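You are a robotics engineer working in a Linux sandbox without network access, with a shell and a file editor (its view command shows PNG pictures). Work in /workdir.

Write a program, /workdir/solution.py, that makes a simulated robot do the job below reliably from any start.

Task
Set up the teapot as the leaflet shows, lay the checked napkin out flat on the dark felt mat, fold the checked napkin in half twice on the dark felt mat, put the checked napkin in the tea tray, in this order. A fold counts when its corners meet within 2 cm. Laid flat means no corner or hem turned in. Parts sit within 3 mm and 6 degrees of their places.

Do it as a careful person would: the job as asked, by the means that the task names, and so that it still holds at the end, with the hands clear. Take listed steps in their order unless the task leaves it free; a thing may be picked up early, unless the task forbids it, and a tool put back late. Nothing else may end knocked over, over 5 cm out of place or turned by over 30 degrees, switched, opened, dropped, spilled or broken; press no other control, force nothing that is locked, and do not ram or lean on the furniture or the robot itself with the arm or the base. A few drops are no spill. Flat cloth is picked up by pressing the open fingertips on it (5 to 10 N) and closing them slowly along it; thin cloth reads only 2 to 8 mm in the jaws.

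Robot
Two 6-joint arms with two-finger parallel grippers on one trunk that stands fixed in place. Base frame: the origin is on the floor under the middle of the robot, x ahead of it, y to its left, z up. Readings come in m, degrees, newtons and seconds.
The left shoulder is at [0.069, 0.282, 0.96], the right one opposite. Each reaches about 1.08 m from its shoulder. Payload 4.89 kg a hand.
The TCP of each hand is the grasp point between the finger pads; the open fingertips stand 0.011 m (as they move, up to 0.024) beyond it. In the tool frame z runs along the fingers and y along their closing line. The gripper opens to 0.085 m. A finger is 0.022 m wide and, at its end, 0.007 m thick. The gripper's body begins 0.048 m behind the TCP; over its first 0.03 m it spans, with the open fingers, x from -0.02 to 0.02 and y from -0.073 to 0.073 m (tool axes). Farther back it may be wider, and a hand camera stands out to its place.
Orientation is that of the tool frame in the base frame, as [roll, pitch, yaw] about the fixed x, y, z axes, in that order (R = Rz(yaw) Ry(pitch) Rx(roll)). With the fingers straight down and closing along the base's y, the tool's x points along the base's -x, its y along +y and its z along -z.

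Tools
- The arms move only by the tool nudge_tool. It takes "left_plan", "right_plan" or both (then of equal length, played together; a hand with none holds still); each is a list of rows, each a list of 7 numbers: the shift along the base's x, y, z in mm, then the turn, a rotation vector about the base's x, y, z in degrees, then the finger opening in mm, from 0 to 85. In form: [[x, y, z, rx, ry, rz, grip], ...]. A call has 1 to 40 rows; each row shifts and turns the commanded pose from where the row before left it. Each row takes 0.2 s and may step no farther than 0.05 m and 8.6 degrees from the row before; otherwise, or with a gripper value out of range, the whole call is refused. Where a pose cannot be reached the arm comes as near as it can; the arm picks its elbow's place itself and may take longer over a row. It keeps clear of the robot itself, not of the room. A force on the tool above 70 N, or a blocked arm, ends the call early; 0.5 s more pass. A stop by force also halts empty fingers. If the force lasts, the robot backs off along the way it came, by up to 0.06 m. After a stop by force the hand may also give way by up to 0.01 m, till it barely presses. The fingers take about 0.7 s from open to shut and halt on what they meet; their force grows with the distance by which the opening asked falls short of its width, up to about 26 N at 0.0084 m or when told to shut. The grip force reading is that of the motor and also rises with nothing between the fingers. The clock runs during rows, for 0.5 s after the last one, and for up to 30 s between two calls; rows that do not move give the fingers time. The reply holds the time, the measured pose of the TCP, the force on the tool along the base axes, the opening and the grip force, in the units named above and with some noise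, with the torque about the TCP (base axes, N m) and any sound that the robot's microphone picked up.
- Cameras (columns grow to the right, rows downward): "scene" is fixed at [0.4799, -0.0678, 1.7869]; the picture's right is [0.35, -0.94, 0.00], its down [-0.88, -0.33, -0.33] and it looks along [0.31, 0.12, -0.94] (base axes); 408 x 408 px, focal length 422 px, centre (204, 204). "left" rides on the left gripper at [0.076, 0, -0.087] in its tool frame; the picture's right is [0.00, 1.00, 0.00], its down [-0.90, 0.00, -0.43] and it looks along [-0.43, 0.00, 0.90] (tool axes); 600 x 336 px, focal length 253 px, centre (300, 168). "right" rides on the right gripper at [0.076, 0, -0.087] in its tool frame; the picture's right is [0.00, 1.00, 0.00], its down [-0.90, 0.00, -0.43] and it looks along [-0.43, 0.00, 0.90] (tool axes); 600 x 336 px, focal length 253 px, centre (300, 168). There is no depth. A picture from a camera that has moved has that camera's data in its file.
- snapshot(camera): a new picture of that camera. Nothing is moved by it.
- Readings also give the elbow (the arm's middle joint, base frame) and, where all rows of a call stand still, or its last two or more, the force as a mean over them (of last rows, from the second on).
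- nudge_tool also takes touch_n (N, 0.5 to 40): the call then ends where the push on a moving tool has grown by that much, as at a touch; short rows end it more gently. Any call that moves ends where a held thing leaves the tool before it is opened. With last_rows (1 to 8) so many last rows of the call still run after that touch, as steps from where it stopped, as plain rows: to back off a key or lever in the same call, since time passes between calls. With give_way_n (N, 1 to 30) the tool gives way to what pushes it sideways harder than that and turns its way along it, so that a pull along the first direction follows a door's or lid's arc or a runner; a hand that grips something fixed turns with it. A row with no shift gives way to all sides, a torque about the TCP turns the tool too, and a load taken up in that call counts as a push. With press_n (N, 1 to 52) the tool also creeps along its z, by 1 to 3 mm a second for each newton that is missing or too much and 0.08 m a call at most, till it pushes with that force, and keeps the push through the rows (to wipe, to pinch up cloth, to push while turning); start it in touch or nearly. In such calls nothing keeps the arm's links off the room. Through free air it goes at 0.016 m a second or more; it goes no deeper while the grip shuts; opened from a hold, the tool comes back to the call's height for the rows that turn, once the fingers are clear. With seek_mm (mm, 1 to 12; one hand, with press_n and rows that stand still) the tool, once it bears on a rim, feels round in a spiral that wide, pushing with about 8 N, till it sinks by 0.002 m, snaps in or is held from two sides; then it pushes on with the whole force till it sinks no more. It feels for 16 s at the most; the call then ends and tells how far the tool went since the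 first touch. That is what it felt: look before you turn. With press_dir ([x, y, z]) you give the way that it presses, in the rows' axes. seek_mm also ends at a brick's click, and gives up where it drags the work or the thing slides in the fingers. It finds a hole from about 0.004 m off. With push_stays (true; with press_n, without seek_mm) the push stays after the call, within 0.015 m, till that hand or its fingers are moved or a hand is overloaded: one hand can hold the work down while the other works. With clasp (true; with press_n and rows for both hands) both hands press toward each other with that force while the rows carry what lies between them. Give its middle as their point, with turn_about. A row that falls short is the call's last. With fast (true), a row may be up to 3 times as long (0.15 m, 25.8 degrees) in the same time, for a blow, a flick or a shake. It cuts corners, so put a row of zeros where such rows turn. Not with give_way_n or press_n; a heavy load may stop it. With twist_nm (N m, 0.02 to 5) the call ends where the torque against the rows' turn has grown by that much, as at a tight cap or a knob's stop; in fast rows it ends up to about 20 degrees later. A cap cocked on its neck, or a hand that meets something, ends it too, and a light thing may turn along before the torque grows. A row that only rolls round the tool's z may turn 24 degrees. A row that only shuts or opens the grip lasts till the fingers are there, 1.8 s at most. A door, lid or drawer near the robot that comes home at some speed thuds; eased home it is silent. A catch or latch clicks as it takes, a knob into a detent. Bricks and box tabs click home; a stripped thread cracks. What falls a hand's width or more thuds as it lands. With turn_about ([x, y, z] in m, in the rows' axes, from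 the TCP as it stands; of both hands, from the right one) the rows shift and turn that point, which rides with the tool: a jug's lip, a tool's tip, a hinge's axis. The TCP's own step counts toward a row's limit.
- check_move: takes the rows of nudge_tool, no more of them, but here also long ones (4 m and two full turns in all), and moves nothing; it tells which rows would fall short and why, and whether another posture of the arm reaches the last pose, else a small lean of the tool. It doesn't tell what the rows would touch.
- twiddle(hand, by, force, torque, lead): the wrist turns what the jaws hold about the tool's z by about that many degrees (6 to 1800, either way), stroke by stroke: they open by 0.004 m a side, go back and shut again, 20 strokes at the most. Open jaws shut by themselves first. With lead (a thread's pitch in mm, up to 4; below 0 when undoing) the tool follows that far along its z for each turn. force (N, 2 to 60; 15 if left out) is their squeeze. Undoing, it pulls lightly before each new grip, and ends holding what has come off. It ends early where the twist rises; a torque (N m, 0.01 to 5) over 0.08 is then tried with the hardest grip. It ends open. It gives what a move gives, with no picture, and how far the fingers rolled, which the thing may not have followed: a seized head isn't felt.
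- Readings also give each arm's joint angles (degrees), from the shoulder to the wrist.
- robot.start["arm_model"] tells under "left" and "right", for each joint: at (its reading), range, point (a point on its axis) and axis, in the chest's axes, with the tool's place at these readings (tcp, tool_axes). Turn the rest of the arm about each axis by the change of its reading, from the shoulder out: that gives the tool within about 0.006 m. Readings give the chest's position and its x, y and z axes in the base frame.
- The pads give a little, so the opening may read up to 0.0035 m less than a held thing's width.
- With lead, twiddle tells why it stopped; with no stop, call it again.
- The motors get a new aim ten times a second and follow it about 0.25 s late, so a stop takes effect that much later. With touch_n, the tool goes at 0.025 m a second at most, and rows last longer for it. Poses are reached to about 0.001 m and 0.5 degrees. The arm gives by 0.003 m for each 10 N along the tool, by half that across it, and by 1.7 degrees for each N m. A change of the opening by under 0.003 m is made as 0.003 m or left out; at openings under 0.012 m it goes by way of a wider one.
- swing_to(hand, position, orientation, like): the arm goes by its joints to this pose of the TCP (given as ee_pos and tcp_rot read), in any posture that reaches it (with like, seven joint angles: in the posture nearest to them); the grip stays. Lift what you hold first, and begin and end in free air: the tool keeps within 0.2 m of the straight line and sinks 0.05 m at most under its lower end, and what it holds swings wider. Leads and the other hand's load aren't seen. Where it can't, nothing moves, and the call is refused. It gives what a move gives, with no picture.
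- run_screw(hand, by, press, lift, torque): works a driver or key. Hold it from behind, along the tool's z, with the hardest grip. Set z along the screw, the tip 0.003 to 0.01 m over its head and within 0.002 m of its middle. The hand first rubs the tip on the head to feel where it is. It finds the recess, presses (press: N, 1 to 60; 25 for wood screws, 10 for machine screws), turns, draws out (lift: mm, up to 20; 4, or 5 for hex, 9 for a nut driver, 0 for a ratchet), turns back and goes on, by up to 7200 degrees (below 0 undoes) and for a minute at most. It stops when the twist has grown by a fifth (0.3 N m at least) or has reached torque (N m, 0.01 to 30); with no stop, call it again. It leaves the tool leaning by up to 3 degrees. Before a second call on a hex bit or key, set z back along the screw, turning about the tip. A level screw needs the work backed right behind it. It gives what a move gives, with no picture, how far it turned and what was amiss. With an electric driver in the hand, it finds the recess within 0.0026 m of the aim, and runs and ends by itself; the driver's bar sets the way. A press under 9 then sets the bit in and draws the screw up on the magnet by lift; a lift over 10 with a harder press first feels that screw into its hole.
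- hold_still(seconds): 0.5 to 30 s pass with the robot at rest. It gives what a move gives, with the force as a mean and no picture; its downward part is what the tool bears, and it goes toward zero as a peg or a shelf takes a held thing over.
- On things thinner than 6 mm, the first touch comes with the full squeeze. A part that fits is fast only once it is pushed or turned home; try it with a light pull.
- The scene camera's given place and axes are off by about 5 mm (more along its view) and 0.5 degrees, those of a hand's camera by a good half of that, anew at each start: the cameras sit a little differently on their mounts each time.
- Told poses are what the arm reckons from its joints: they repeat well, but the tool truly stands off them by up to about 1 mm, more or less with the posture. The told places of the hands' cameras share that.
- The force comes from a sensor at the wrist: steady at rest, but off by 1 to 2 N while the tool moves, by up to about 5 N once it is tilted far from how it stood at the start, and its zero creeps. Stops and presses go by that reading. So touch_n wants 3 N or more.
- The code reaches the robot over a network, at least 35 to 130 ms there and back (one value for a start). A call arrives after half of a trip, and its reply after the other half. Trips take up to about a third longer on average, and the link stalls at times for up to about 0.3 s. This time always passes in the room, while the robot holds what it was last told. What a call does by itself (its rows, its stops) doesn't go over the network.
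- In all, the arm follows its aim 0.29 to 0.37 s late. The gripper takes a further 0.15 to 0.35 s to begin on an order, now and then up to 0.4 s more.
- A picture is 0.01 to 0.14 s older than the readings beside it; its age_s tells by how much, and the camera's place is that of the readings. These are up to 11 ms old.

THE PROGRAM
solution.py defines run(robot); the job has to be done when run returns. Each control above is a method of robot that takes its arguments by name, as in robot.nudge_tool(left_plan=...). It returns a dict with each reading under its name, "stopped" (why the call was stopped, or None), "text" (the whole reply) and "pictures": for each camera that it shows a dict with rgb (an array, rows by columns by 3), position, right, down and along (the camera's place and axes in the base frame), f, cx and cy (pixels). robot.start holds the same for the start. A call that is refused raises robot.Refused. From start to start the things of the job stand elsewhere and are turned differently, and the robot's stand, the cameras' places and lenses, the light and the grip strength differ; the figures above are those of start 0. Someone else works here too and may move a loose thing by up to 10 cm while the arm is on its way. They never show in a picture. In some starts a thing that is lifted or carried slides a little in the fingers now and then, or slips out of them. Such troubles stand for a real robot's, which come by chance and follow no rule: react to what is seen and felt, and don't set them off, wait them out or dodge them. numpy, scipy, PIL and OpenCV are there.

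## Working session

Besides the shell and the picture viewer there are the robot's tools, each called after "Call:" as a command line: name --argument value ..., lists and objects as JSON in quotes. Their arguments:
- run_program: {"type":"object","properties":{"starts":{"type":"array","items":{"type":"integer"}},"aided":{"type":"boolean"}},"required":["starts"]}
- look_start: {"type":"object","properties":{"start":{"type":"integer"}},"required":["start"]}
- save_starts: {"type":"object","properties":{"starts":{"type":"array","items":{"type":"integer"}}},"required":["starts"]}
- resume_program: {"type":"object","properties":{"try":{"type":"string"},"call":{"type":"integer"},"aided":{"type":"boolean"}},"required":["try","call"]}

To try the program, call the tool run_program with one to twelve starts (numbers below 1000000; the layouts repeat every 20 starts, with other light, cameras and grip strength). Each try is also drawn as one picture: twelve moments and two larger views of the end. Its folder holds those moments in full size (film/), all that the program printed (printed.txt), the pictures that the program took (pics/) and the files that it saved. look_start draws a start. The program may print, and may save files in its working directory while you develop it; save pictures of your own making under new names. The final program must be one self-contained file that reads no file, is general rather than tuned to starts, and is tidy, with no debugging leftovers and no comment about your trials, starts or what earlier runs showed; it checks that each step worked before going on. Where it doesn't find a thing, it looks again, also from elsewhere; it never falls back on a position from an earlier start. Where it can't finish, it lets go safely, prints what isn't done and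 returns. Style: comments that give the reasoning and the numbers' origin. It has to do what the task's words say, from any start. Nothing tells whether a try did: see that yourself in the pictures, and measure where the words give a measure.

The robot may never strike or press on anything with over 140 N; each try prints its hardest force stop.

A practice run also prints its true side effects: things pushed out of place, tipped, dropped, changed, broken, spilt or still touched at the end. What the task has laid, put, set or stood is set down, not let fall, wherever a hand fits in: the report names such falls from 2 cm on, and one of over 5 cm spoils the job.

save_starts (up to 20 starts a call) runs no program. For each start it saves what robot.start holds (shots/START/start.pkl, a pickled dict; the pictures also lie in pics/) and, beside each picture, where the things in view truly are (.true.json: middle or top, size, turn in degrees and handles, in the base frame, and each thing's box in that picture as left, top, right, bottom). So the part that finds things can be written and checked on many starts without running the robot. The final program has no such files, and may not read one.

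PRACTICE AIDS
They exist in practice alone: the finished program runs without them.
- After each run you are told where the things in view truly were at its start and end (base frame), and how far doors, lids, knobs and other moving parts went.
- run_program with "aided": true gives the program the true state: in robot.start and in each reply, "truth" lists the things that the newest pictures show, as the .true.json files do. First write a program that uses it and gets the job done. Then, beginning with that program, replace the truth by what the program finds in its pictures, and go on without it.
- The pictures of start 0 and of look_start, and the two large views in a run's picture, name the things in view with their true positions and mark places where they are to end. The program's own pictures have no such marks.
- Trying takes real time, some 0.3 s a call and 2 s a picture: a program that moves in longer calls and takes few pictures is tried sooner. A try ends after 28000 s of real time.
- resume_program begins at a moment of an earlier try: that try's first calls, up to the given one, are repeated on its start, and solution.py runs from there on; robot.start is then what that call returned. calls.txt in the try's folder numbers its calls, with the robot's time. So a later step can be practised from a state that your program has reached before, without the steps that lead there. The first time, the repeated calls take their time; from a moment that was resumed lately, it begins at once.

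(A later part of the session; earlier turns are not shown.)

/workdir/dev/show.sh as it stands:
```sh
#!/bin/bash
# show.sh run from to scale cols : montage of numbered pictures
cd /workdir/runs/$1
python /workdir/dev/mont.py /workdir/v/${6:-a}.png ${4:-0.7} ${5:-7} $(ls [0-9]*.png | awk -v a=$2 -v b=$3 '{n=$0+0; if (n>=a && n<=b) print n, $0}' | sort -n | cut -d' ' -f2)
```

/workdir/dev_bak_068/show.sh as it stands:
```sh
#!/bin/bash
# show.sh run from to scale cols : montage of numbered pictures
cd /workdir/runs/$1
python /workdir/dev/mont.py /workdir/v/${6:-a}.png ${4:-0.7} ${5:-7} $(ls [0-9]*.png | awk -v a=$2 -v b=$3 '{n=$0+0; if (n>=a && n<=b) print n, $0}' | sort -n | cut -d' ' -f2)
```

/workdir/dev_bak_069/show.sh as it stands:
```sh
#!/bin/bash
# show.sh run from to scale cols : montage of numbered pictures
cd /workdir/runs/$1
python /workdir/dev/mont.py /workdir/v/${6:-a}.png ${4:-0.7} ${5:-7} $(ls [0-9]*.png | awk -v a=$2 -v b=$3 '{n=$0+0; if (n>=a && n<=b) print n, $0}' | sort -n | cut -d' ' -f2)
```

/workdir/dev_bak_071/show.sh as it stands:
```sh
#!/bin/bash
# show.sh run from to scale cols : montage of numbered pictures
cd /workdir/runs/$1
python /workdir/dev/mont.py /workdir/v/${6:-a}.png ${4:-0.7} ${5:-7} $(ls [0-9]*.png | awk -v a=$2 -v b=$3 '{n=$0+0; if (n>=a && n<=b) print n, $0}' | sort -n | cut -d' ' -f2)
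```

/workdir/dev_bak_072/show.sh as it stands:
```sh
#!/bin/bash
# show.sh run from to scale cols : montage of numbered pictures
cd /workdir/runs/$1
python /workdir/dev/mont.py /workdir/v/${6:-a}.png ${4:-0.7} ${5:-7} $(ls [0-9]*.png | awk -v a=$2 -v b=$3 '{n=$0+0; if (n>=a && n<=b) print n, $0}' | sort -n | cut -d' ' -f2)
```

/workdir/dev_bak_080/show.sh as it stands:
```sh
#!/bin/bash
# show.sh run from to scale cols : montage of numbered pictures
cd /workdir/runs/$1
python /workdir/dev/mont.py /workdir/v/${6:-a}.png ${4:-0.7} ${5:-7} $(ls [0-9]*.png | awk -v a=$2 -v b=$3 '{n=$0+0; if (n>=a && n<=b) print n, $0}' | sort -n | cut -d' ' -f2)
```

Call:
resume_program --try "082_start110" --call 368 --aided true

```text
start 110: the program ran to its end; ended at 993 s after 143 calls; force stops 0; side effects: none; picture: runs/095_start110/film.png
truly, at the start (base frame, m): tealight glass middle [0.746, -0.104, 0.749], turned 79.0 degrees; tealight middle [0.743, -0.184, 0.751], turned -108.0 degrees; warmer cross middle [0.735, 0.061, 0.75], turned -54.0 degrees; teapot middle [0.934, 0.004, 0.781], turned -88.0 degrees; tea infuser middle [0.939, -0.146, 0.773], turned -177.0 degrees; teapot lid middle [0.861, -0.152, 0.759], turned -76.0 degrees; checked napkin middle [0.814, 0.241, 0.758], its own corners [[0.786, 0.351, 0.741], [0.784, 0.232, 0.743], [0.807, 0.132, 0.745], [0.854, 0.306, 0.741]], 32% lying open; dark felt mat top [0.828, -0.03, 0.743], turned 180.0 degrees; tea tray top [0.843, -0.36, 0.746], turned 180.0 degrees; tea tray middle [0.843, -0.36, 0.752], turned -90.0 degrees
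truly, at the end (base frame, m): tealight glass middle [0.97, -0.361, 0.758], turned 54.0 degrees; tealight middle [0.971, -0.361, 0.764], turned -97.0 degrees; warmer cross middle [0.97, -0.361, 0.789], turned -90.0 degrees; teapot middle [0.967, -0.361, 0.834], turned -91.0 degrees; tea infuser middle [0.966, -0.362, 0.852], turned 168.0 degrees; teapot lid middle [0.967, -0.362, 0.891], turned -95.0 degrees; checked napkin middle [0.823, -0.015, 0.744], its own corners [[0.952, -0.164, 0.744], [0.972, 0.109, 0.749], [0.699, 0.134, 0.748], [0.677, -0.143, 0.744]], 100% lying open; dark felt mat top [0.828, -0.03, 0.743], turned 180.0 degrees; tea tray top [0.843, -0.36, 0.746], turned 180.0 degrees
```

```bash
cd /workdir/dev; cat ../runs/095_start110/log.txt | cut -c1-200 | head -60; ./show.sh 095_start110 1 30 0.7 6
```

```text
01look t 683.7 open 0.98 top 0.756 K [[677, 138, 744], [655, -139, 747], [932, -159, 749], [917, 70, 744]] near 278.0 all 391.0
02close t 696.1 open 0.98 top 0.756 K [[677, 138, 744], [655, -139, 747], [932, -159, 749], [917, 70, 744]] near 278.0 all 391.0
shut [('left', 2.8, 4.1)]
03look t 734.5 open 0.44 top 0.778 K [[817, 70, 744], [755, 168, 744], [758, 426, 741], [694, 222, 741]] near 214.0 all 361.0
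kite 0.35 0.034 0.69
04close t 740.9 open 0.44 top 0.778 K [[817, 70, 744], [755, 168, 744], [757, 406, 741], [694, 223, 741]] near 194.0 all 341.0
shut [('right', 2.4, 5.8)]
05hang t 766.0 open 0.21 K [[989, -197, 965], [1015, -5, 770], [1015, 166, 952], [1002, -25, 803]] tips [[996, 145, 953], [996, -168, 954]] w [2.0, 2.4]
06hang t 770.4 open 0.46 K [[651, -195, 769], [832, -17, 749], [668, 166, 745], [803, -37, 744]] tips [[652, 145, 755], [652, -167, 756]] w [2.0, 2.4]
07look t 779.4 open 0.49 top 0.778 K [[651, -196, 769], [832, -17, 750], [646, 181, 750], [803, -37, 744]] near 269.0 all 378.0
tip 0.236 0.242 0.955
08close t 787.6 open 0.51 top 0.778 K [[662, -187, 769], [832, -17, 750], [645, 180, 752], [803, -37, 744]] near 269.0 all 368.0
shut [('left', 6.0, 3.0)]
09close t 811.6 open 0.5 top 0.778 K [[662, -187, 769], [835, -38, 744], [697, 179, 745], [803, -38, 744]] near 242.0 all 368.0
shut [('left', 2.8, 6.3)]
10close t 836.5 open 0.49 top 0.778 K [[662, -187, 769], [827, -53, 750], [735, 167, 743], [800, -50, 744]] near 227.0 all 362.0
shut [('left', 4.0, 5.9)]
11close t 866.3 open 0.48 top 0.778 K [[662, -187, 769], [817, -52, 751], [759, 152, 746], [801, -49, 744]] near 205.0 all 353.0
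shut [('left', 2.0, 31.3)]
12hang t 895.0 open 0.19 K [[562, -134, 1066], [592, 72, 1066], [622, 119, 839], [582, -142, 835]] tips [[566, 50, 1043], [565, -113, 1043]] w [2.0, 2.4]
13hang t 900.9 open 0.72 K [[959, -134, 775], [983, 69, 759], [747, 142, 746], [717, -128, 744]] tips [[947, 50, 755], [947, -113, 756]] w [2.0, 2.4]
14look t 914.9 open 0.75 top 0.773 K [[945, -160, 744], [984, 65, 749], [747, 142, 746], [717, -128, 744]] near 249.0 all 361.0
flat? 0.713 0.043 True [97, 93, 50, 66] [0, 0, 0, 19] 0
flat? 0.713 0.043 True [97, 93, 50, 66] [0, 0, 0, 19] 0
smooth -1 -4.0 0.045 [ 0.8004 -0.0133  0.746 ] [array([-0.0671, -0.0028, -0.    ]), array([-0.0593, -0.0168, -0.    ])]
15look t 935.4 open 0.98 top 0.752 K [[931, -162, 744], [949, 110, 747], [679, 136, 747], [657, -142, 744]] near 275.0 all 390.0
flat? 0.952 0.006 True [96, 97, 96, 94] [0, 0, 0, 0] 0
flat? 0.952 0.006 True [96, 97, 96, 94] [0, 0, 0, 0] 0
smooth 1 -4.0 0.006 [ 0.8228 -0.0171  0.746 ] [array([ 0.0252,  0.0019, -0.    ]), array([ 0.0217, -0.0055, -0.    ])]
16look t 960.2 open 1.0 top 0.749 K [[952, -164, 744], [972, 109, 749], [699, 134, 749], [677, -143, 744]] near 276.0 all 391.0
flat? 0.968 0.007 True [96, 96, 96, 94] [0, 0, 0, 0] 0
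17look t 993.3 open 1.0 top 0.749 K [[952, -164, 744], [972, 109, 749], [699, 134, 748], [677, -143, 744]] near 276.0 all 391.0
flat? 0.968 0.007 True [97, 96, 95, 95] [0, 1, 1, 0] 0
```

View /workdir/v/a.png

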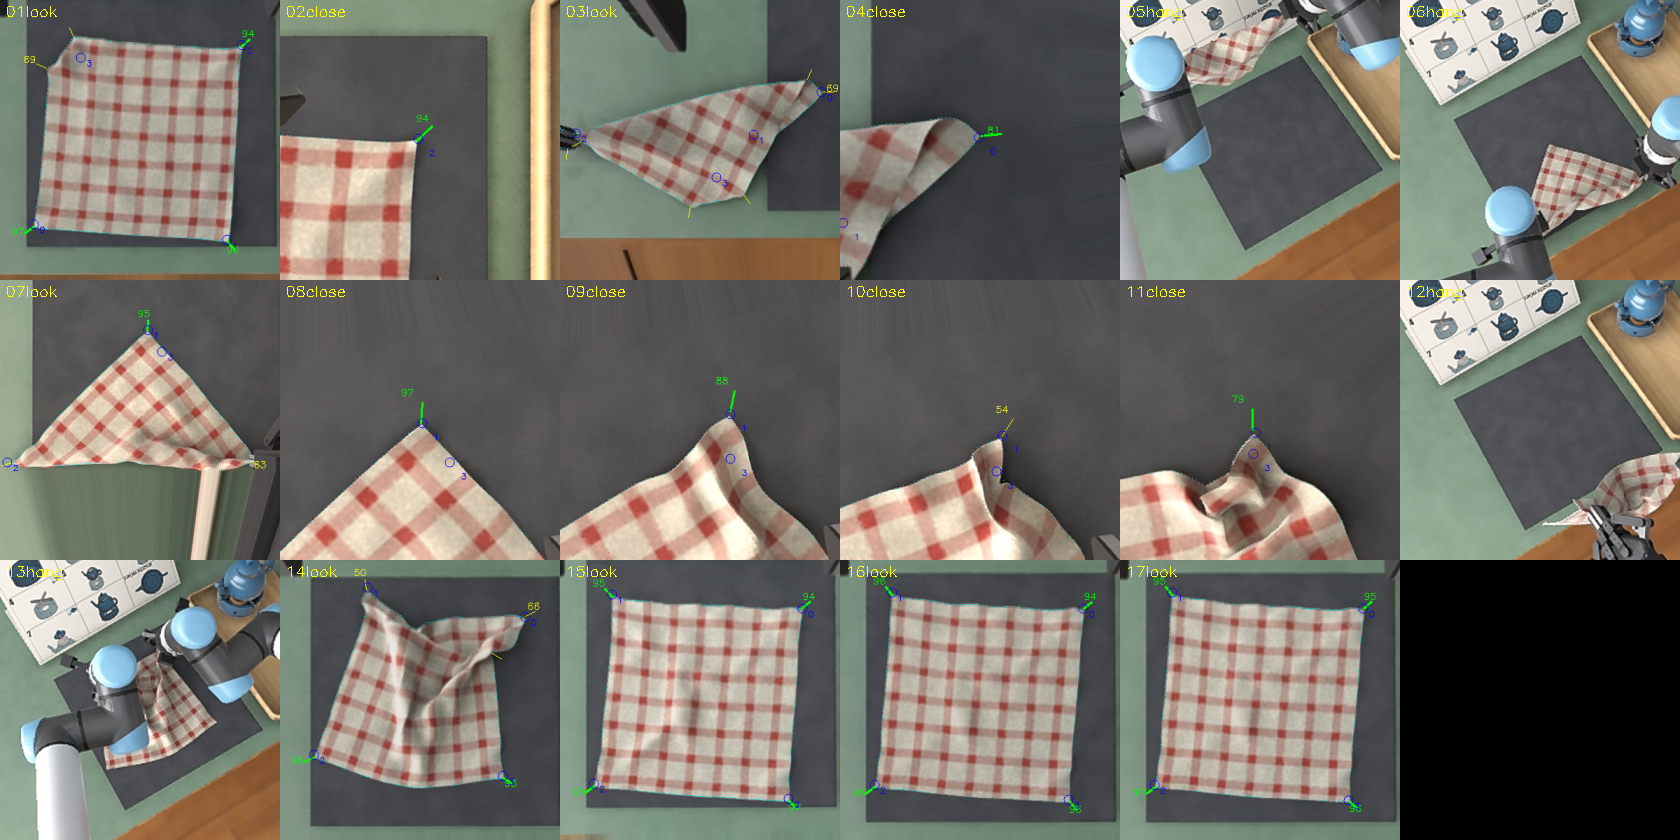

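```bash
cd /workdir/dev; cat p1_core.py
```

```text
import itertools

import cv2
import numpy as np
from scipy import ndimage
from scipy.interpolate import CubicSpline
from scipy.spatial.transform import Rotation

MM = 0.001
UP = np.array([0.0, 0.0, 1.0])
ROW_S = 0.2                  # duration of one row of nudge_tool
OPEN = 85.0                  # widest opening, mm
TABLE = 0.74                 # a standard table's height; a first guess that the hands' cameras refine


class Stuck(Exception):
    """A step that could not be done; the message says which."""


# ---------------------------------------------------------------- geometry

def unit(v):
    v = np.asarray(v, float)
    return v / (np.linalg.norm(v, axis=-1, keepdims=True) + 1e-12)


def wrap(degrees, period=360.0):
    return (degrees + period / 2) % period - period / 2


def ramp(value, none, full):
    return np.clip((value - none) / (full - none), 0, 1)


def heading(v):
    return np.degrees(np.arctan2(v[1], v[0]))


def toward(degrees):
    return np.array([np.cos(np.radians(degrees)), np.sin(np.radians(degrees)), 0.0])


def at(xy, z):
    return np.array([xy[0], xy[1], z], float)


def apart(a, b):
    """Distance as seen from above."""
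    return float(np.hypot(a[0] - b[0], a[1] - b[1]))


def turned(degrees):
    return Rotation.from_rotvec(np.asarray(degrees, float), degrees=True).as_matrix()


def turn_of(R):
    return Rotation.from_matrix(R).as_rotvec(degrees=True)


class Pose:
    """A rigid frame: origin p and axes R (columns)."""

    def __init__(self, p, R=None):
        self.p = np.array(p, float)
        self.R = np.eye(3) if R is None else R

    def __matmul__(self, other):
        return Pose(self.out(other.p), self.R @ other.R)

    def inverse(self):
        return Pose(-self.p @ self.R, self.R.T)

    def out(self, points):
        return np.asarray(points) @ self.R.T + self.p

    def into(self, points):
        return (np.asarray(points) - self.p) @ self.R

    def moved(self, shift):
        return Pose(self.p + shift, self.R)

    def raised(self, height):
        return self.moved(height * UP)

    @property
    def yaw(self):
        return heading(self.R[:, 0])

    @property
    def tilt(self):
        return np.degrees(np.arccos(np.clip(self.R[2, 2], -1, 1)))


def shifts_within(*limits, step=1.0):
    """A grid of shifts up to these limits along x, y and z (mm), the smallest first."""
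    grid = np.array(list(itertools.product(*(np.arange(-limit, limit + step / 2, step) for limit in limits))))
    return grid[np.argsort(np.linalg.norm(grid, axis=1))] * MM


def upright(p, yaw=0.0):
    return Pose(p, turned(yaw * UP))


FINGERS_DOWN = np.diag([-1.0, 1.0, -1.0])


def tool(p, yaw=0.0, lean=0.0, side=0.0):
    """Tool pose whose camera faces `yaw` and whose fingertips swing `lean` degrees that way.

    Leaning keeps the pads upright; `side` swings the fingertips to the left of `yaw`.
    """
    return Pose(p, turned(yaw * UP) @ turned([0, -lean, 0]) @ turned([side, 0, 0]) @ FINGERS_DOWN)


def yaw_and_swing(pose):
    """Splits a tool's orientation into a roll about the vertical and a swing away from it."""
    x, y, z, w = Rotation.from_matrix(pose.R @ FINGERS_DOWN).as_quat()
    yaw = wrap(2 * np.degrees(np.arctan2(z, w)))
    return yaw, turn_of(pose.R @ FINGERS_DOWN @ turned(-yaw * UP))


def between(a, b, shares):
    """Tool poses from a to b. The roll never passes 180 degrees, where the wrist has its stop."""
    (yaw_a, swing_a), (yaw_b, swing_b) = yaw_and_swing(a), yaw_and_swing(b)
    return [Pose(a.p + s * (b.p - a.p), turned(swing_a + s * (swing_b - swing_a))
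                 @ turned((yaw_a + s * (yaw_b - yaw_a)) * UP) @ FINGERS_DOWN) for s in shares]


def swept_angle(a, b):
    (yaw_a, swing_a), (yaw_b, swing_b) = yaw_and_swing(a), yaw_and_swing(b)
    return np.hypot(yaw_b - yaw_a, np.linalg.norm(swing_b - swing_a))


def tip_reach(opening):
    """How far the fingertips stand beyond the TCP: they ride on 57 mm parallel links,
    which gives the stated 11 mm when open and 24 mm when nearly shut."""
    sideways = 37.6 - (OPEN - opening) / 2
    return min(np.sqrt(57.15 ** 2 - sideways ** 2) - 32.5, 24.0) * MM


def tips_at(point, opening, yaw=0.0, lean=0.0, side=0.0):
    """Tool pose that has the middle between the fingertips at `point`."""
    pose = tool(point, yaw, lean, side)
    return pose.moved(-tip_reach(opening) * pose.R[:, 2])


# The gripper as boxes in the tool frame: (half x, inner y, outer y, from, to), in mm, with y
# counted from the pad's face and the last two from the fingertip back. Measured in the hand
# camera's pictures: pad, its backing, inner link, outer link.
FINGER_BOXES = np.array([(11, 0, 7, 0, 38), (8, 0, 13, 8, 40), (20, -4, 16, 36, 70), (18, 0, 33, 42, 75)]) * MM
BODY_BOXES = np.array([((-20, -40, -80), (20, 40, -48)),        # knuckles, as stated
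                       ((-42, -45, -200), (42, 45, -78)),       # housing and wrist
                       ((55, -24, -125), (105, 24, -72))]) * MM  # camera, with a margin


def gripper_boxes(opening):
    half, tip = opening * MM / 2, tip_reach(opening)
    boxes = []
    for x, inner, outer, start, end in FINGER_BOXES:
        boxes.append([(-x, half + inner, tip - end), (x, half + outer, tip - start)])
        boxes.append([(-x, -half - outer, tip - end), (x, -half - inner, tip - start)])
    return np.concatenate([boxes, BODY_BOXES])


def gripper_points(opening):
    """Points all over the gripper, for clearance checks."""
    grid = np.array(list(itertools.product((0, 0.5, 1), repeat=3)))
    return np.concatenate([low + grid * (high - low) for low, high in gripper_boxes(opening)])


# ---------------------------------------------------------------- pictures

# The hand camera in the tool frame; columns: right, down, along.
CAMERA = Pose([0.07645, 0.0, -0.087], np.array([[0, 1, 0], [-0.90259, 0, -0.4305], [-0.4305, 0, 0.90259]]).T)


def told_pose(picture):
    u, _, vt = np.linalg.svd(np.array([picture["right"], picture["down"], picture["along"]], float).T)
    return Pose(picture["position"], u @ vt)


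class View:
    """A picture with the pose of its camera and, for a hand's camera, of the gripper in it."""

    def __init__(self, picture, camera, gripper=None, opening=OPEN, cast=(0.0, 0.0)):
        self.rgb, self.cast = np.asarray(picture["rgb"]), cast
        self.smooth = cv2.GaussianBlur(self.rgb.astype(np.float32), (0, 0), 0.7)
        self.camera, self.gripper, self.opening = camera, gripper, opening
        self.f = picture["f"]
        self.centre = np.array([picture["cx"], picture["cy"]]) - 0.5
        self.size = np.array(self.rgb.shape[1::-1])
        self.cache = {}

    def pixel(self, points):
        q = self.camera.into(points)
        return q[..., :2] / np.maximum(q[..., 2:], 1e-3) * self.f + self.centre

    def ray(self, pixels):
        flat = (np.asarray(pixels, float) - self.centre) / self.f
        return unit(np.concatenate([flat, np.ones_like(flat[..., :1])], -1) @ self.camera.R.T)

    def on_level(self, pixels, z):
        ray = self.ray(pixels)
        return self.camera.p + ray * (z - self.camera.p[2]) / np.minimum(ray[..., 2:], -1e-3)

    def sample(self, image, pixels):
        """Values of `image` between its pixels; `pixels` has the shape (m, n, 2)."""
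        pixels = np.clip(pixels, -9, 9999).astype(np.float32)
        return np.concatenate([cv2.remap(image, part[..., 0], part[..., 1], cv2.INTER_LINEAR,
                                         borderMode=cv2.BORDER_REPLICATE)
                               for part in np.split(pixels, range(30000, len(pixels), 30000))])

    def tint(self):
        """Per pixel log(red / green) and log(blue / green), less the camera's colour cast."""
        log = np.log(self.smooth + 4)
        return log[..., 0] - log[..., 1] - self.cast[0], log[..., 2] - log[..., 1] - self.cast[1]

    def hidden(self):
        """The pixels that the hand's own fingers cover, and the picture's border."""
        if "hidden" not in self.cache:
            mask = np.pad(np.zeros(self.size[::-1] - 2, np.uint8), 1, constant_values=1)
            if self.gripper is not None:
                for box in gripper_boxes(self.opening)[:-2]:
                    corners = self.pixel(self.gripper.out(list(itertools.product(*box.T))))
                    cv2.fillConvexPoly(mask, cv2.convexHull(corners.round().astype(np.int32)), 1)
            self.cache["hidden"] = mask > 0
        return self.cache["hidden"]

    def colour(self, name):
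        """0 to 1 per pixel: how well it fits the named colour; 0.5 where the fingers are.

        Tints against the felt's grey: glaze (-0.36, 0.18), amber glass (0.3, -0.45),
        tray (0.21, -0.35), table (-0.15, -0.2), wax (0.05, -0.1).
        """
        if name not in self.cache:
            red, blue = self.tint()
            light = self.smooth.mean(2)
            if name == "blue":
                fit = ramp(blue - red, 0.12, 0.25)
            elif name == "warm":
                fit = ramp(red - blue, 0.25, 0.4)
            elif name == "green":
                fit = ramp(np.minimum(-red, -blue), 0.04, 0.1)
            elif name == "grey":
                fit = ramp(np.hypot(red, blue), 0.22, 0.13)
            elif name == "felt":  # lenient, as it is asked before the cast is known
                fit = ramp(light, 120, 95) * ramp(blue - red, 0.52, 0.4) * ramp(blue, -0.12, -0.07)
            elif name == "white":
                fit = ramp(self.smooth.min(2), 135, 175) * ramp(np.hypot(red, blue), 0.32, 0.22)
            else:  # "line": lighter than both its sides and under 12 mm wide
                width = int(self.f * 6 * MM / (self.camera.p[2] - TABLE)) * 2 + 3
                ground = cv2.morphologyEx(light, cv2.MORPH_OPEN, np.ones((width, width)))
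                fit = ramp(light / (ground + 1), 1.08, 1.3) * ramp(np.abs(red - blue), 0.25, 0.15)
            self.cache[name] = np.where(self.hidden(), 0.5, fit).astype(np.float32)
        return self.cache[name]

    def shows(self, points):
        """Which points lie in the picture and not behind the hand's own fingers."""
        pixels = self.pixel(points)
        shown = np.all((pixels > 2) & (pixels < self.size - 3), axis=-1)
        if self.gripper is not None:
            eye = self.gripper.into(self.camera.p)
            way = self.gripper.into(points) - eye + 1e-9
            for low, high in gripper_boxes(self.opening)[:-2]:
                a, b = (low - 0.7 * MM - eye) / way, (high + 0.7 * MM - eye) / way
                enters, leaves = np.minimum(a, b).max(-1), np.maximum(a, b).min(-1)
                shown &= (enters > leaves) | (enters > 1)
        return shown

    def normals(self, points, tangents):
        pixels = self.pixel(points)
        along = unit(self.pixel(points + 0.1 * MM * tangents) - pixels)
        return pixels, np.stack([-along[..., 1], along[..., 0]], -1)

    def edges_near(self, points, tangents, reach):
        """For each model edge point the colour edge nearest across it, within `reach` pixels."""
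        pixels, normals = self.normals(points, tangents)
        along = normals[:, ::-1] * [1, -1]
        steps = np.arange(-reach - 1, reach + 1.01, 0.5)
        line = pixels[:, None] + steps[:, None] * normals[:, None]
        colours = sum(self.sample(self.smooth, line + s * along[:, None]) for s in (-1.5, 0, 1.5)) / 3
        slope = np.linalg.norm(colours[:, 2:] - colours[:, :-2], axis=2)
        inner, steps = slope[:, 1:-1], steps[2:-2]
        peaks = inner * (inner >= slope[:, 2:]) * (inner >= slope[:, :-2])
        # The root keeps a strong edge nearby from drowning a weaker one in the right place.
        best = (np.sqrt(peaks) * np.exp(-0.5 * (steps / reach) ** 2)).argmax(1)
        rows = np.arange(len(best))
        a, b, c = (slope[rows, best + k] for k in range(3))
        offset = steps[best] + np.clip(0.25 * (a - c) / np.minimum(a - 2 * b + c, -1e-6), -0.5, 0.5)
        return pixels + offset[:, None] * normals, normals, peaks[rows, best] > 5.0  # grain stays under 5

    def edge_strength(self, pixels, normals, blur):
        """0 to 1: how clearly an edge runs across `normals` at `pixels`, give or take `blur` pixels."""
        if blur not in self.cache:
            gx, gy = (cv2.Sobel(self.smooth, cv2.CV_32F, *d, scale=1 / 8) for d in ((1, 0), (0, 1)))
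            tensor = np.dstack([(gx * gx).sum(2), 2 * (gx * gy).sum(2), (gy * gy).sum(2)])
            tensor /= tensor[..., :1] + tensor[..., 2:] + 10.0 ** 2  # 10 levels a pixel count half
            self.cache[blur] = cv2.GaussianBlur(tensor, (0, 0), blur)
        tensor = self.sample(self.cache[blur], pixels)
        nx, ny = normals[..., 0], normals[..., 1]
        lead = (tensor[..., 0] - tensor[..., 2]) * (nx * nx - ny * ny) + 2 * tensor[..., 1] * nx * ny
        return np.maximum(lead, 0)


def segments(ends, count):
    """Points and tangents spread over straight edges given by their ends."""
    a, b = ends[:, None, 0], ends[:, None, 1]
    points = a + (np.arange(count)[:, None] + 0.5) / count * (b - a)
    return points.reshape(-1, 3), np.repeat(unit(b - a)[:, 0], count, axis=0)


def fit_pose(view, outline, pose, spread, reaches):
    """Moves a model until its edges lie on the picture's.

    outline(pose) gives the visible edge points and tangents in the model's frame. `spread`
    says how far the pose may be off (3 shifts in mm, 3 turns in degrees; 0 pins it).
    Returns the pose and the share of the edge that was found within a pixel.
    """
    spread = np.asarray(spread, float) * [MM, MM, MM, 1, 1, 1]
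    free = np.flatnonzero(spread)

    def posed(x):
        change = np.zeros(6)
        change[free] = x * spread[free]
        return Pose(pose.p + change[:3], turned(change[3:]) @ pose.R)

    x, share = np.zeros(len(free)), 0.0
    for reach in reaches:
        now = posed(x)
        points, tangents = outline(now)
        if len(points) < 12:
            return now, 0.0
        edges, normals, found = view.edges_near(now.out(points), tangents @ now.R.T, reach)

        def gaps(x):
            return ((view.pixel(posed(x).out(points)) - edges) * normals).sum(1)

        gap = gaps(x)
        slope = np.stack([(gaps(x + 0.01 * e) - gap) / 0.01 for e in np.eye(len(x))], 1)
        step = np.zeros(len(x))
        for _ in range(6):
            # Neighbouring points err alike, so each counts as if it were 1.5 pixels off.
            weight = found / (1 + ((gap + slope @ step) / (reach / 3)) ** 2) / 1.5 ** 2
            step = -np.linalg.solve(slope.T @ (slope * weight[:, None]) + np.eye(len(x)), slope.T @ (weight * gap) + x)
        x = x + step
        share = np.mean(found & (np.abs(gap + slope @ step) < 1.0))
    return posed(x), share


# Edges of the open right-hand finger in the tool frame (mm), measured with a camera that
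# had been calibrated from many viewpoints. The other finger is their mirror image.
FINGER_EDGES = np.array([
    [(11.5, 48.9, -25), (11.5, 48.9, 3)], [(11.3, 44.0, -25), (11.3, 44.0, 3)],
    [(-10.8, 42.65, -25), (-10.8, 42.65, 5)], [(5, 42.2, 9.5), (-6, 42.2, 9.5)],
    [(11, 48.2, -26.7), (11, 44.6, -26.7)], [(11.2, 48.0, 7.2), (11.2, 44.0, 7.2)],
    [(17.5, 66.7, -54), (17.5, 67.9, -44.6)], [(6.4, 66.1, -32.4), (6.4, 61, -30.6)],
    [(7.9, 55.4, -22), (7.9, 55.4, -12)]]) * MM


def camera_on_tool(pictures):
    """Where a hand's camera truly sits, from the open fingers in its pictures.

    The told mount is some 3 mm off, and the parts fit with 1 mm to spare. The mean of
    several pictures keeps the fingers sharp and washes the background out.
    """
    mean = dict(pictures[0], rgb=np.mean([p["rgb"] for p in pictures], axis=0))
    view = View(mean, Pose(np.zeros(3)))
    points, tangents = segments(np.concatenate([FINGER_EDGES, FINGER_EDGES * [1, -1, 1]]), 10)
    told = CAMERA.inverse()
    shifts = shifts_within(8, 8, 13.6, step=0.8)
    pixels, normals = view.normals(told.out(points) + shifts[:, None], tangents @ told.R.T)
    rough = told.moved(shifts[view.edge_strength(pixels, normals, 1.0).mean(1).argmax()])
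    pose, share = fit_pose(view, lambda _: (points, tangents), rough, (3, 3, 3, 0.4, 0.4, 0.4), (2.5, 2, 1.5, 1.5))
    return pose.inverse(), share


# ---------------------------------------------------------------- the arms

class Hand:
    """One arm: its readings, what it can reach, its moves and its camera."""

    def __init__(self, rig, name):
        self.rig, self.name = rig, name
        self.side = 1 if name == "left" else -1
        self.grip = OPEN
        self.mount, self.cast = CAMERA, (0.0, 0.0)
        start = rig.reading
        # The camera's told place and the tool's differ by a steady fraction of a millimetre.
        # Everything is measured through the camera, so its version is the one to go by.
        self.bias = (told_pose(start["pictures"][name]) @ CAMERA.inverse()).p - start[name + "_ee_pos"]
        model = start["arm_model"][name]
        point, axis = np.array(model["point"]), np.array(model["axis"])

        def span(a, b):
            return np.linalg.norm(np.cross(point[b] - point[a], axis[1]))

        self.base = point[0] + start["chest position"]
        self.upper, self.fore, self.wrist = span(1, 3), span(3, 4), abs((point[6] - point[5]) @ axis[5])
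        self.inset = abs((point[5] - point[0]) @ axis[1])
        self.length = abs((model["tcp"] - point[5]) @ axis[6])

    @property
    def pose(self):
        reading = self.rig.reading
        return Pose(reading[self.name + "_ee_pos"] + self.bias,
                    Rotation.from_euler("xyz", reading[self.name + "_tcp_rot"], degrees=True).as_matrix())

    @property
    def opening(self):
        return self.rig.reading[self.name + "_grip_width"] / MM

    @property
    def force(self):
        return np.array(self.rig.reading[self.name + "_contact_force"])

    def slack(self, pose):
        """By how much the arm could stretch further at this pose; below 0 it is out of reach."""
        fingers = pose.R[:, 2]
        wrist = pose.p - self.length * fingers - self.base
        azimuth = heading(wrist) + self.side * np.degrees(np.arcsin(self.inset / max(apart(wrist, (0, 0)), 0.2)))
        across = toward(azimuth + 90)
        stretch = np.linalg.norm(wrist - (wrist @ across) * across - self.wrist * unit(np.cross(fingers, across)))
        if abs(yaw_and_swing(pose)[0] - azimuth) > 160:  # the last joint stops at 175 degrees
            return -1.0
        return self.upper + self.fore - stretch

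    def reaches(self, *poses, spare=4 * MM):
        return all(self.slack(pose) > spare for pose in poses)

    def go(self, *poses, **how):
        return self.rig.go({self: poses}, **how)

    def settle(self, pose, within=0.3 * MM):
        """A move ends up to 1 mm off; short moves after it take that out."""
        for _ in range(3):
            if np.linalg.norm(self.pose.p - pose.p) < within and swept_angle(self.pose, pose) < 0.3:
                break
            self.go(pose, speed=0.02, rest=1)

        self.rig.set_grips({self: opening})

    def picture(self):
        return self.rig.robot.snapshot(camera=self.name)["pictures"][self.name]

    def view(self, picture=None):
        picture = picture or self.picture()
        gripper = told_pose(picture) @ CAMERA.inverse()
        return View(picture, gripper @ self.mount, gripper, self.opening, self.cast)


def reachable(hand, poses):
    """The first of the poses that the hand reaches with 15 mm to spare, else the nearest."""
    return max(poses, key=lambda pose: min(hand.slack(pose), 15 * MM))


class Rig:
    """The robot: turns lists of tool poses into rows and keeps the newest readings."""

    def __init__(self, robot):
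        self.robot, self.reading, self.cast = robot, robot.start, (0.0, 0.0)
        self.left, self.right = self.hands = Hand(self, "left"), Hand(self, "right")

    def nudge(self, plans, **options):
        """Plays rows, 40 to a call. Returns why the robot stopped early, or None."""
        for first in range(0, len(next(iter(plans.values()))), 40):
            rows = {hand.name + "_plan": np.asarray(plan, float)[first:first + 40].tolist()
                    for hand, plan in plans.items()}
            self.reading = self.robot.nudge_tool(**rows, **options)
            if self.reading["stopped"]:
                return self.reading["stopped"]
        return None

    def go(self, paths, speed=0.2, spin=35.0, rest=0, **options):
        """Takes each hand through its poses, all in step. speed: m/s, spin: degrees/s."""
        paths = {hand: [hand.pose, *poses] for hand, poses in paths.items()}
        seconds = np.max([[max(np.linalg.norm(b.p - a.p) / speed, swept_angle(a, b) / spin)
                           for a, b in zip(poses, poses[1:])] for poses in paths.values()], axis=0)
        clock = np.r_[0, np.cumsum(seconds + 1e-6)]
        ticks = np.interp(np.linspace(0, clock[-1], int(np.ceil(clock[-1] / ROW_S)) + 1), clock, range(len(clock)))
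        plans = {}
        for hand, poses in paths.items():
            legs = np.minimum(ticks.astype(int), len(poses) - 2)
            stops = [between(poses[leg], poses[leg + 1], [tick - leg])[0] for leg, tick in zip(legs, ticks)]
            plans[hand] = [[*(b.p - a.p) / MM, *turn_of(b.R @ a.R.T), hand.grip] for a, b in zip(stops, stops[1:])]
            plans[hand] += [[0] * 6 + [hand.grip]] * rest
        return self.nudge(plans, **options)

    def set_grips(self, openings):
        for hand, opening in openings.items():
            hand.grip = float(np.clip(opening, 0, OPEN))
        return self.nudge({hand: [[0] * 6 + [hand.grip]] * 2 for hand in openings})

    def scene(self):
        picture = self.robot.snapshot(camera="scene")["pictures"]["scene"]
        return View(picture, told_pose(picture), cast=self.cast)
```

```bash
cd /workdir/dev; cat p3_table.py
```

```text
# ---------------------------------------------------------------- what stands where

PARTS = (GLASS, TEALIGHT, CROSS, POT, INFUSER, LID)  # in the leaflet's order


def note(*words):
    print(*words)


class Table:
    """Knows where things stand, finds them again, and moves the hands safely among them."""

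    def __init__(self, rig):
        self.rig = rig
        self.place = {}                      # thing -> its pose when last seen
        self.level = {}                      # hand -> height of the felt as that arm reckons it
        self.scene_shift = np.zeros(3)       # what the scene camera's findings are off by
        self.front = 0.0                     # x of the table's near edge

    # -- surveying

    def parked(self, hand):
        """Beside and in front of the table, out of the scene camera's sight lines."""
        return tool((hand.base[0] + 0.36, hand.base[1] + hand.side * 0.03, hand.base[2] + 0.05))

    def park(self, *hands):
        for hand in hands or self.rig.hands:
            if np.linalg.norm(hand.pose.p - self.parked(hand).p) > 0.02:
                self.travel(hand, self.parked(hand))

    def scene(self):
        view = self.rig.scene()
        view.camera = view.camera.moved(self.scene_shift)
        return view

    def survey(self):
        """Calibrates the cameras and finds mat, tray, warmer and the loose parts."""
        rig = self.rig
        rig.go({hand: [self.parked(hand)] for hand in rig.hands})
        view = self.scene()
        found = MAT.candidates(view, (0.5, -0.6), (1.1, 0.6), TABLE + MAT_THICK * MM, 1)
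        if not found or found[0][1] < 0.3:
            raise Stuck("the felt mat is not to be seen")
        rough = MAT.fit(view, found[0][0], (10, 10, 0, 0, 0, 5))[0]
        rig.cast = colour_cast(view, rough)
        for hand in rig.hands:
            self.place[MAT] = self.calibrate(hand, rough)
        self.scene_shift = at(self.place[MAT].p - rough.p, 0)
        self.front = self.place[MAT].p[0] - (MAT_HALF + 35) * MM
        view = self.scene()
        middle = self.place[MAT].p
        found = TRAY.candidates(view, middle - (0.3, 0.7, 0), middle + (0.3, 0.7, 0), TABLE, 1)
        if not found or found[0][1] < 0.3:
            raise Stuck("the tea tray is not to be seen")
        self.place[TRAY] = TRAY.fit(view, found[0][0], (10, 10, 0, 0, 0, 5))[0]
        for thing in (WARMER, *PARTS):
            self.spot(thing, view)

    def calibrate(self, hand, mat):
        """Looks at the mat from two sides: the fingers tell the camera's mount, the mat's
        edges (a 36 cm square) its place and height, the felt the colour cast."""
        pictures = [self.rig.robot.start["pictures"][hand.name]]
        for yaw, back, lean in ((-20, 0.12, 0), (-50, 0.17, 15)):
            hand.go(tool(mat.p - back * toward(hand.side * yaw) + 0.24 * UP, hand.side * yaw, lean), rest=1)
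            pictures.append(hand.picture())
        hand.go(self.parked(hand))
        mount, share = camera_on_tool(pictures)
        if share > 0.5:
            hand.mount = mount
        views = [hand.view(picture) for picture in pictures[1:]]
        # The scene camera may be 2 cm off, and the tray's edge runs that near the mat's.
        fits = [max((MAT.fit(view, mat.moved(shift), (15, 15, 5, 0, 0, 3), reaches=(12, 8, 4, 2, 1.5, 1.5))
                     for shift in shifts_within(18, 18, 0, step=18)), key=lambda fit: fit[1])[0] for view in views]
        mat = upright(np.mean([fit.p for fit in fits], axis=0), fits[0].yaw)
        hand.cast = colour_cast(views[0], mat)
        self.level[hand] = mat.p[2]
        note("cal", hand.name, share, mount.p - CAMERA.p, [f.p for f in fits], hand.cast)
        return mat

    def ground(self, xy, hand=None):
        """Height of what lies under xy: felt, tray or bare table."""
        felt = self.level[hand or self.rig.right]
        if np.all(np.abs(self.place[TRAY].into(at(xy, 0))[:2]) < TRAY_INSIDE * MM):
            return felt + (TRAY_FLOOR - MAT_THICK) * MM
        if np.all(np.abs(self.place[MAT].into(at(xy, 0))[:2]) < MAT_HALF * MM):
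            return felt
        return felt - MAT_THICK * MM

    def spot(self, thing, view):
        """Looks for a thing in a scene picture, first where it last was. Tells whether it was found."""
        middle, last = self.place[MAT].p, self.place.get(thing)
        # Wood is as warm as amber glass, and the leaflet's drawings are as blue as the warmer.
        least = 0.7 if thing is GLASS else 0.45
        if last:
            for pose, score in thing.candidates(view, last.p - 0.008, last.p + 0.008, middle[2], 1):
                if score > least and abs(wrap(pose.yaw - last.yaw, 90 if thing is CROSS else 180)) * thing.turns < 10:
                    return True
        for pose, score in thing.candidates(view, middle - (0.25, 0.65, 0), middle + (0.25, 0.6, 0), middle[2], 8):
            if score > least and (thing is not WARMER or self.ground(pose.p) > self.ground(middle)):
                self.place[thing] = upright(at(pose.p, self.ground(pose.p)), pose.yaw)
                return True
        return False

    def others(self, thing):
        return [(other, pose) for other, pose in self.place.items() if other is not thing and other.solid.any()]

    def measure(self, thing, view, near, radius, z=None):
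        """The thing's exact pose in a hand's picture, searched within `radius` of `near`, or None."""
        best, best_share = None, 0.55
        for rough, score in thing.candidates(view, near - radius, near + radius, near[2] if z is None else z, 3):
            if score < 0.2 or best_share > 0.75:
                break
            for flip in (0, 180) if thing is POT else (0,):  # from afar, spout and handle look alike
                pose, share = thing.fit(view, upright(rough.p, rough.yaw + flip), (5, 5, 2, 3, 3, 5 * thing.turns),
                                        self.others(thing), reaches=(6, 4, 2.5, 1.5, 1.5))
                if share > best_share:
                    best, best_share = pose, share
        note("measure", thing.name, None if best is None else (best.p, best.yaw, best.tilt), best_share)
        return best

    def refit(self, thing, view, poses):
        """The exact pose of a thing that stands about as one of the poses does, or None."""
        pose, share = thing.seek(view, poses, (2, 2, 2, 3, 3, 3 * thing.turns), self.others(thing))
        note("refit", thing.name, (pose.p - poses[0].p) / MM, turn_of(pose.R @ poses[0].R.T), share)
        return pose if share > 0.45 else None

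    def search(self, thing):
        """Looks the table over with the hands' cameras for a part that the scene camera does not show."""
        middle = self.place[MAT].p
        for hand, aside in ((self.rig.right, 0.0), (self.rig.right, -0.28), (self.rig.left, 0.12), (self.rig.left, 0.35)):
            for ahead in (-0.1, 0.08):
                spot = middle + (ahead, aside, 0)
                self.travel(hand, tool(spot + (-0.05, 0, 0.17), 0, 5))
                view = hand.view()
                pose = self.measure(thing, view, spot, 0.2, self.ground(spot, hand))
                if pose:
                    self.place[thing] = pose
                    return
            self.park(hand)
        raise Stuck(f"the {thing.name} is not to be found")

    # -- keeping clear

    def posts(self, skip=()):
        return np.concatenate([thing.posts_at(pose) for thing, pose in self.place.items() if thing not in skip])

    def clearance(self, points, posts):
        """Least distance from the points to the posts, or to the leaflet that leans back
        from about 8 cm behind the mat."""
        middle = self.place[MAT].p
        leaflet = middle[0] + (MAT_HALF + 70) * MM + 0.4 * (points[:, 2] - middle[2]) - points[:, 0]
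        low, high = points.min(0) - 0.1, points.max(0) + 0.1
        posts = posts[np.all((posts[:, :2] > low[:2]) & (posts[:, :2] < high[:2]), axis=1)]
        gaps = np.maximum(np.linalg.norm(points[:, None, :2] - posts[:, :2], axis=2) - posts[:, 2],
                          points[:, None, 2] - posts[:, 3])
        return min(gaps.min(initial=0.1), leaflet.min())

    def route(self, start, via, goal, points, posts, margin):
        """Poses from start by way of `via` to goal, each raised as far as the posts ask, and those raises."""
        run = np.cumsum([0, apart(start.p, via), apart(via, goal.p) + 1e-6])
        shares = np.linspace(0, 1, int(max(run[2] / 0.015, swept_angle(start, goal) / 6, abs(start.p[2] - goal.p[2]) / 0.02)) + 2)
        poses = between(start, goal, shares)
        raises = []
        for pose, share in zip(poses, shares):
            pose.p[:2] = [np.interp(share * run[2], run, corners) for corners in zip(start.p[:2], via, goal.p[:2])]
            spots = pose.out(points)
            near = posts[np.linalg.norm(posts[:, :2] - pose.p[:2], axis=1) < 0.2 + posts[:, 2]]
            over = np.linalg.norm(spots[:, None, :2] - near[:, :2], axis=2) < near[:, 2] + margin
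            raises.append((near[:, 3] + 0.6 * margin - spots[:, 2:])[over].max(initial=0))
        # The arm rounds corners, so it climbs two steps early and not much steeper than 45 degrees.
        steps = np.abs(np.subtract.outer(*[np.arange(len(poses))] * 2))
        raises = (np.array(raises) - 0.02 * np.maximum(steps - 1, 0)).max(1)
        return [pose.raised(height) for pose, height in zip(poses, raises)], raises

    def travel(self, hand, goal, load=None, skip=(), land=True):
        """Goes to `goal` over or round what stands about; without `land` it stays above what is there.

        A load (points in the tool frame) goes by the lowest way, so that it does not fall far
        if it slips, and slowly over things: stretching out at 0.1 m/s, the arm sags by up to 1 cm.
        Returns why the move stopped early, or None.
        """
        start, posts, points = hand.pose, self.posts(skip), gripper_points(hand.opening)
        vias, margin, speed = [start.p[:2]], 25 * MM, 0.22
        if load is not None:
            points, margin, speed = np.concatenate([points, load]), 22 * MM, 0.08
            middle, way = (start.p + goal.p) / 2, goal.p - start.p
            vias += [(middle + along * way + aside * unit(np.cross(UP, way)))[:2]
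                     for along in (-0.5, -0.25, 0, 0.25, 0.5) for aside in (-0.18, -0.12, -0.06, 0.06, 0.12, 0.18)]

        def cost(route):
            poses, raises = route
            lengths = np.linalg.norm(np.diff([pose.p for pose in poses], axis=0), axis=1)
            beyond = min(pose.p[0] for pose in poses) < min(start.p[0], goal.p[0], self.front + 0.04) - 0.01
            return lengths @ (1 + (raises[1:] / 0.025) ** 2) + 10 * beyond + 10 * (not hand.reaches(*poses, spare=0))

        poses, raises = min((self.route(start, via, goal, points, posts, margin) for via in vias), key=cost)
        legs = [[poses[0]]] * bool(raises[0] > 3 * MM) + [poses[1:]] + [[goal]] * bool(land and raises[-1] > 0)
        for leg in legs:
            stopped = hand.go(*leg, speed=0.05 if load is not None and raises.any() else speed)
            if stopped:
                return stopped
        return None
```

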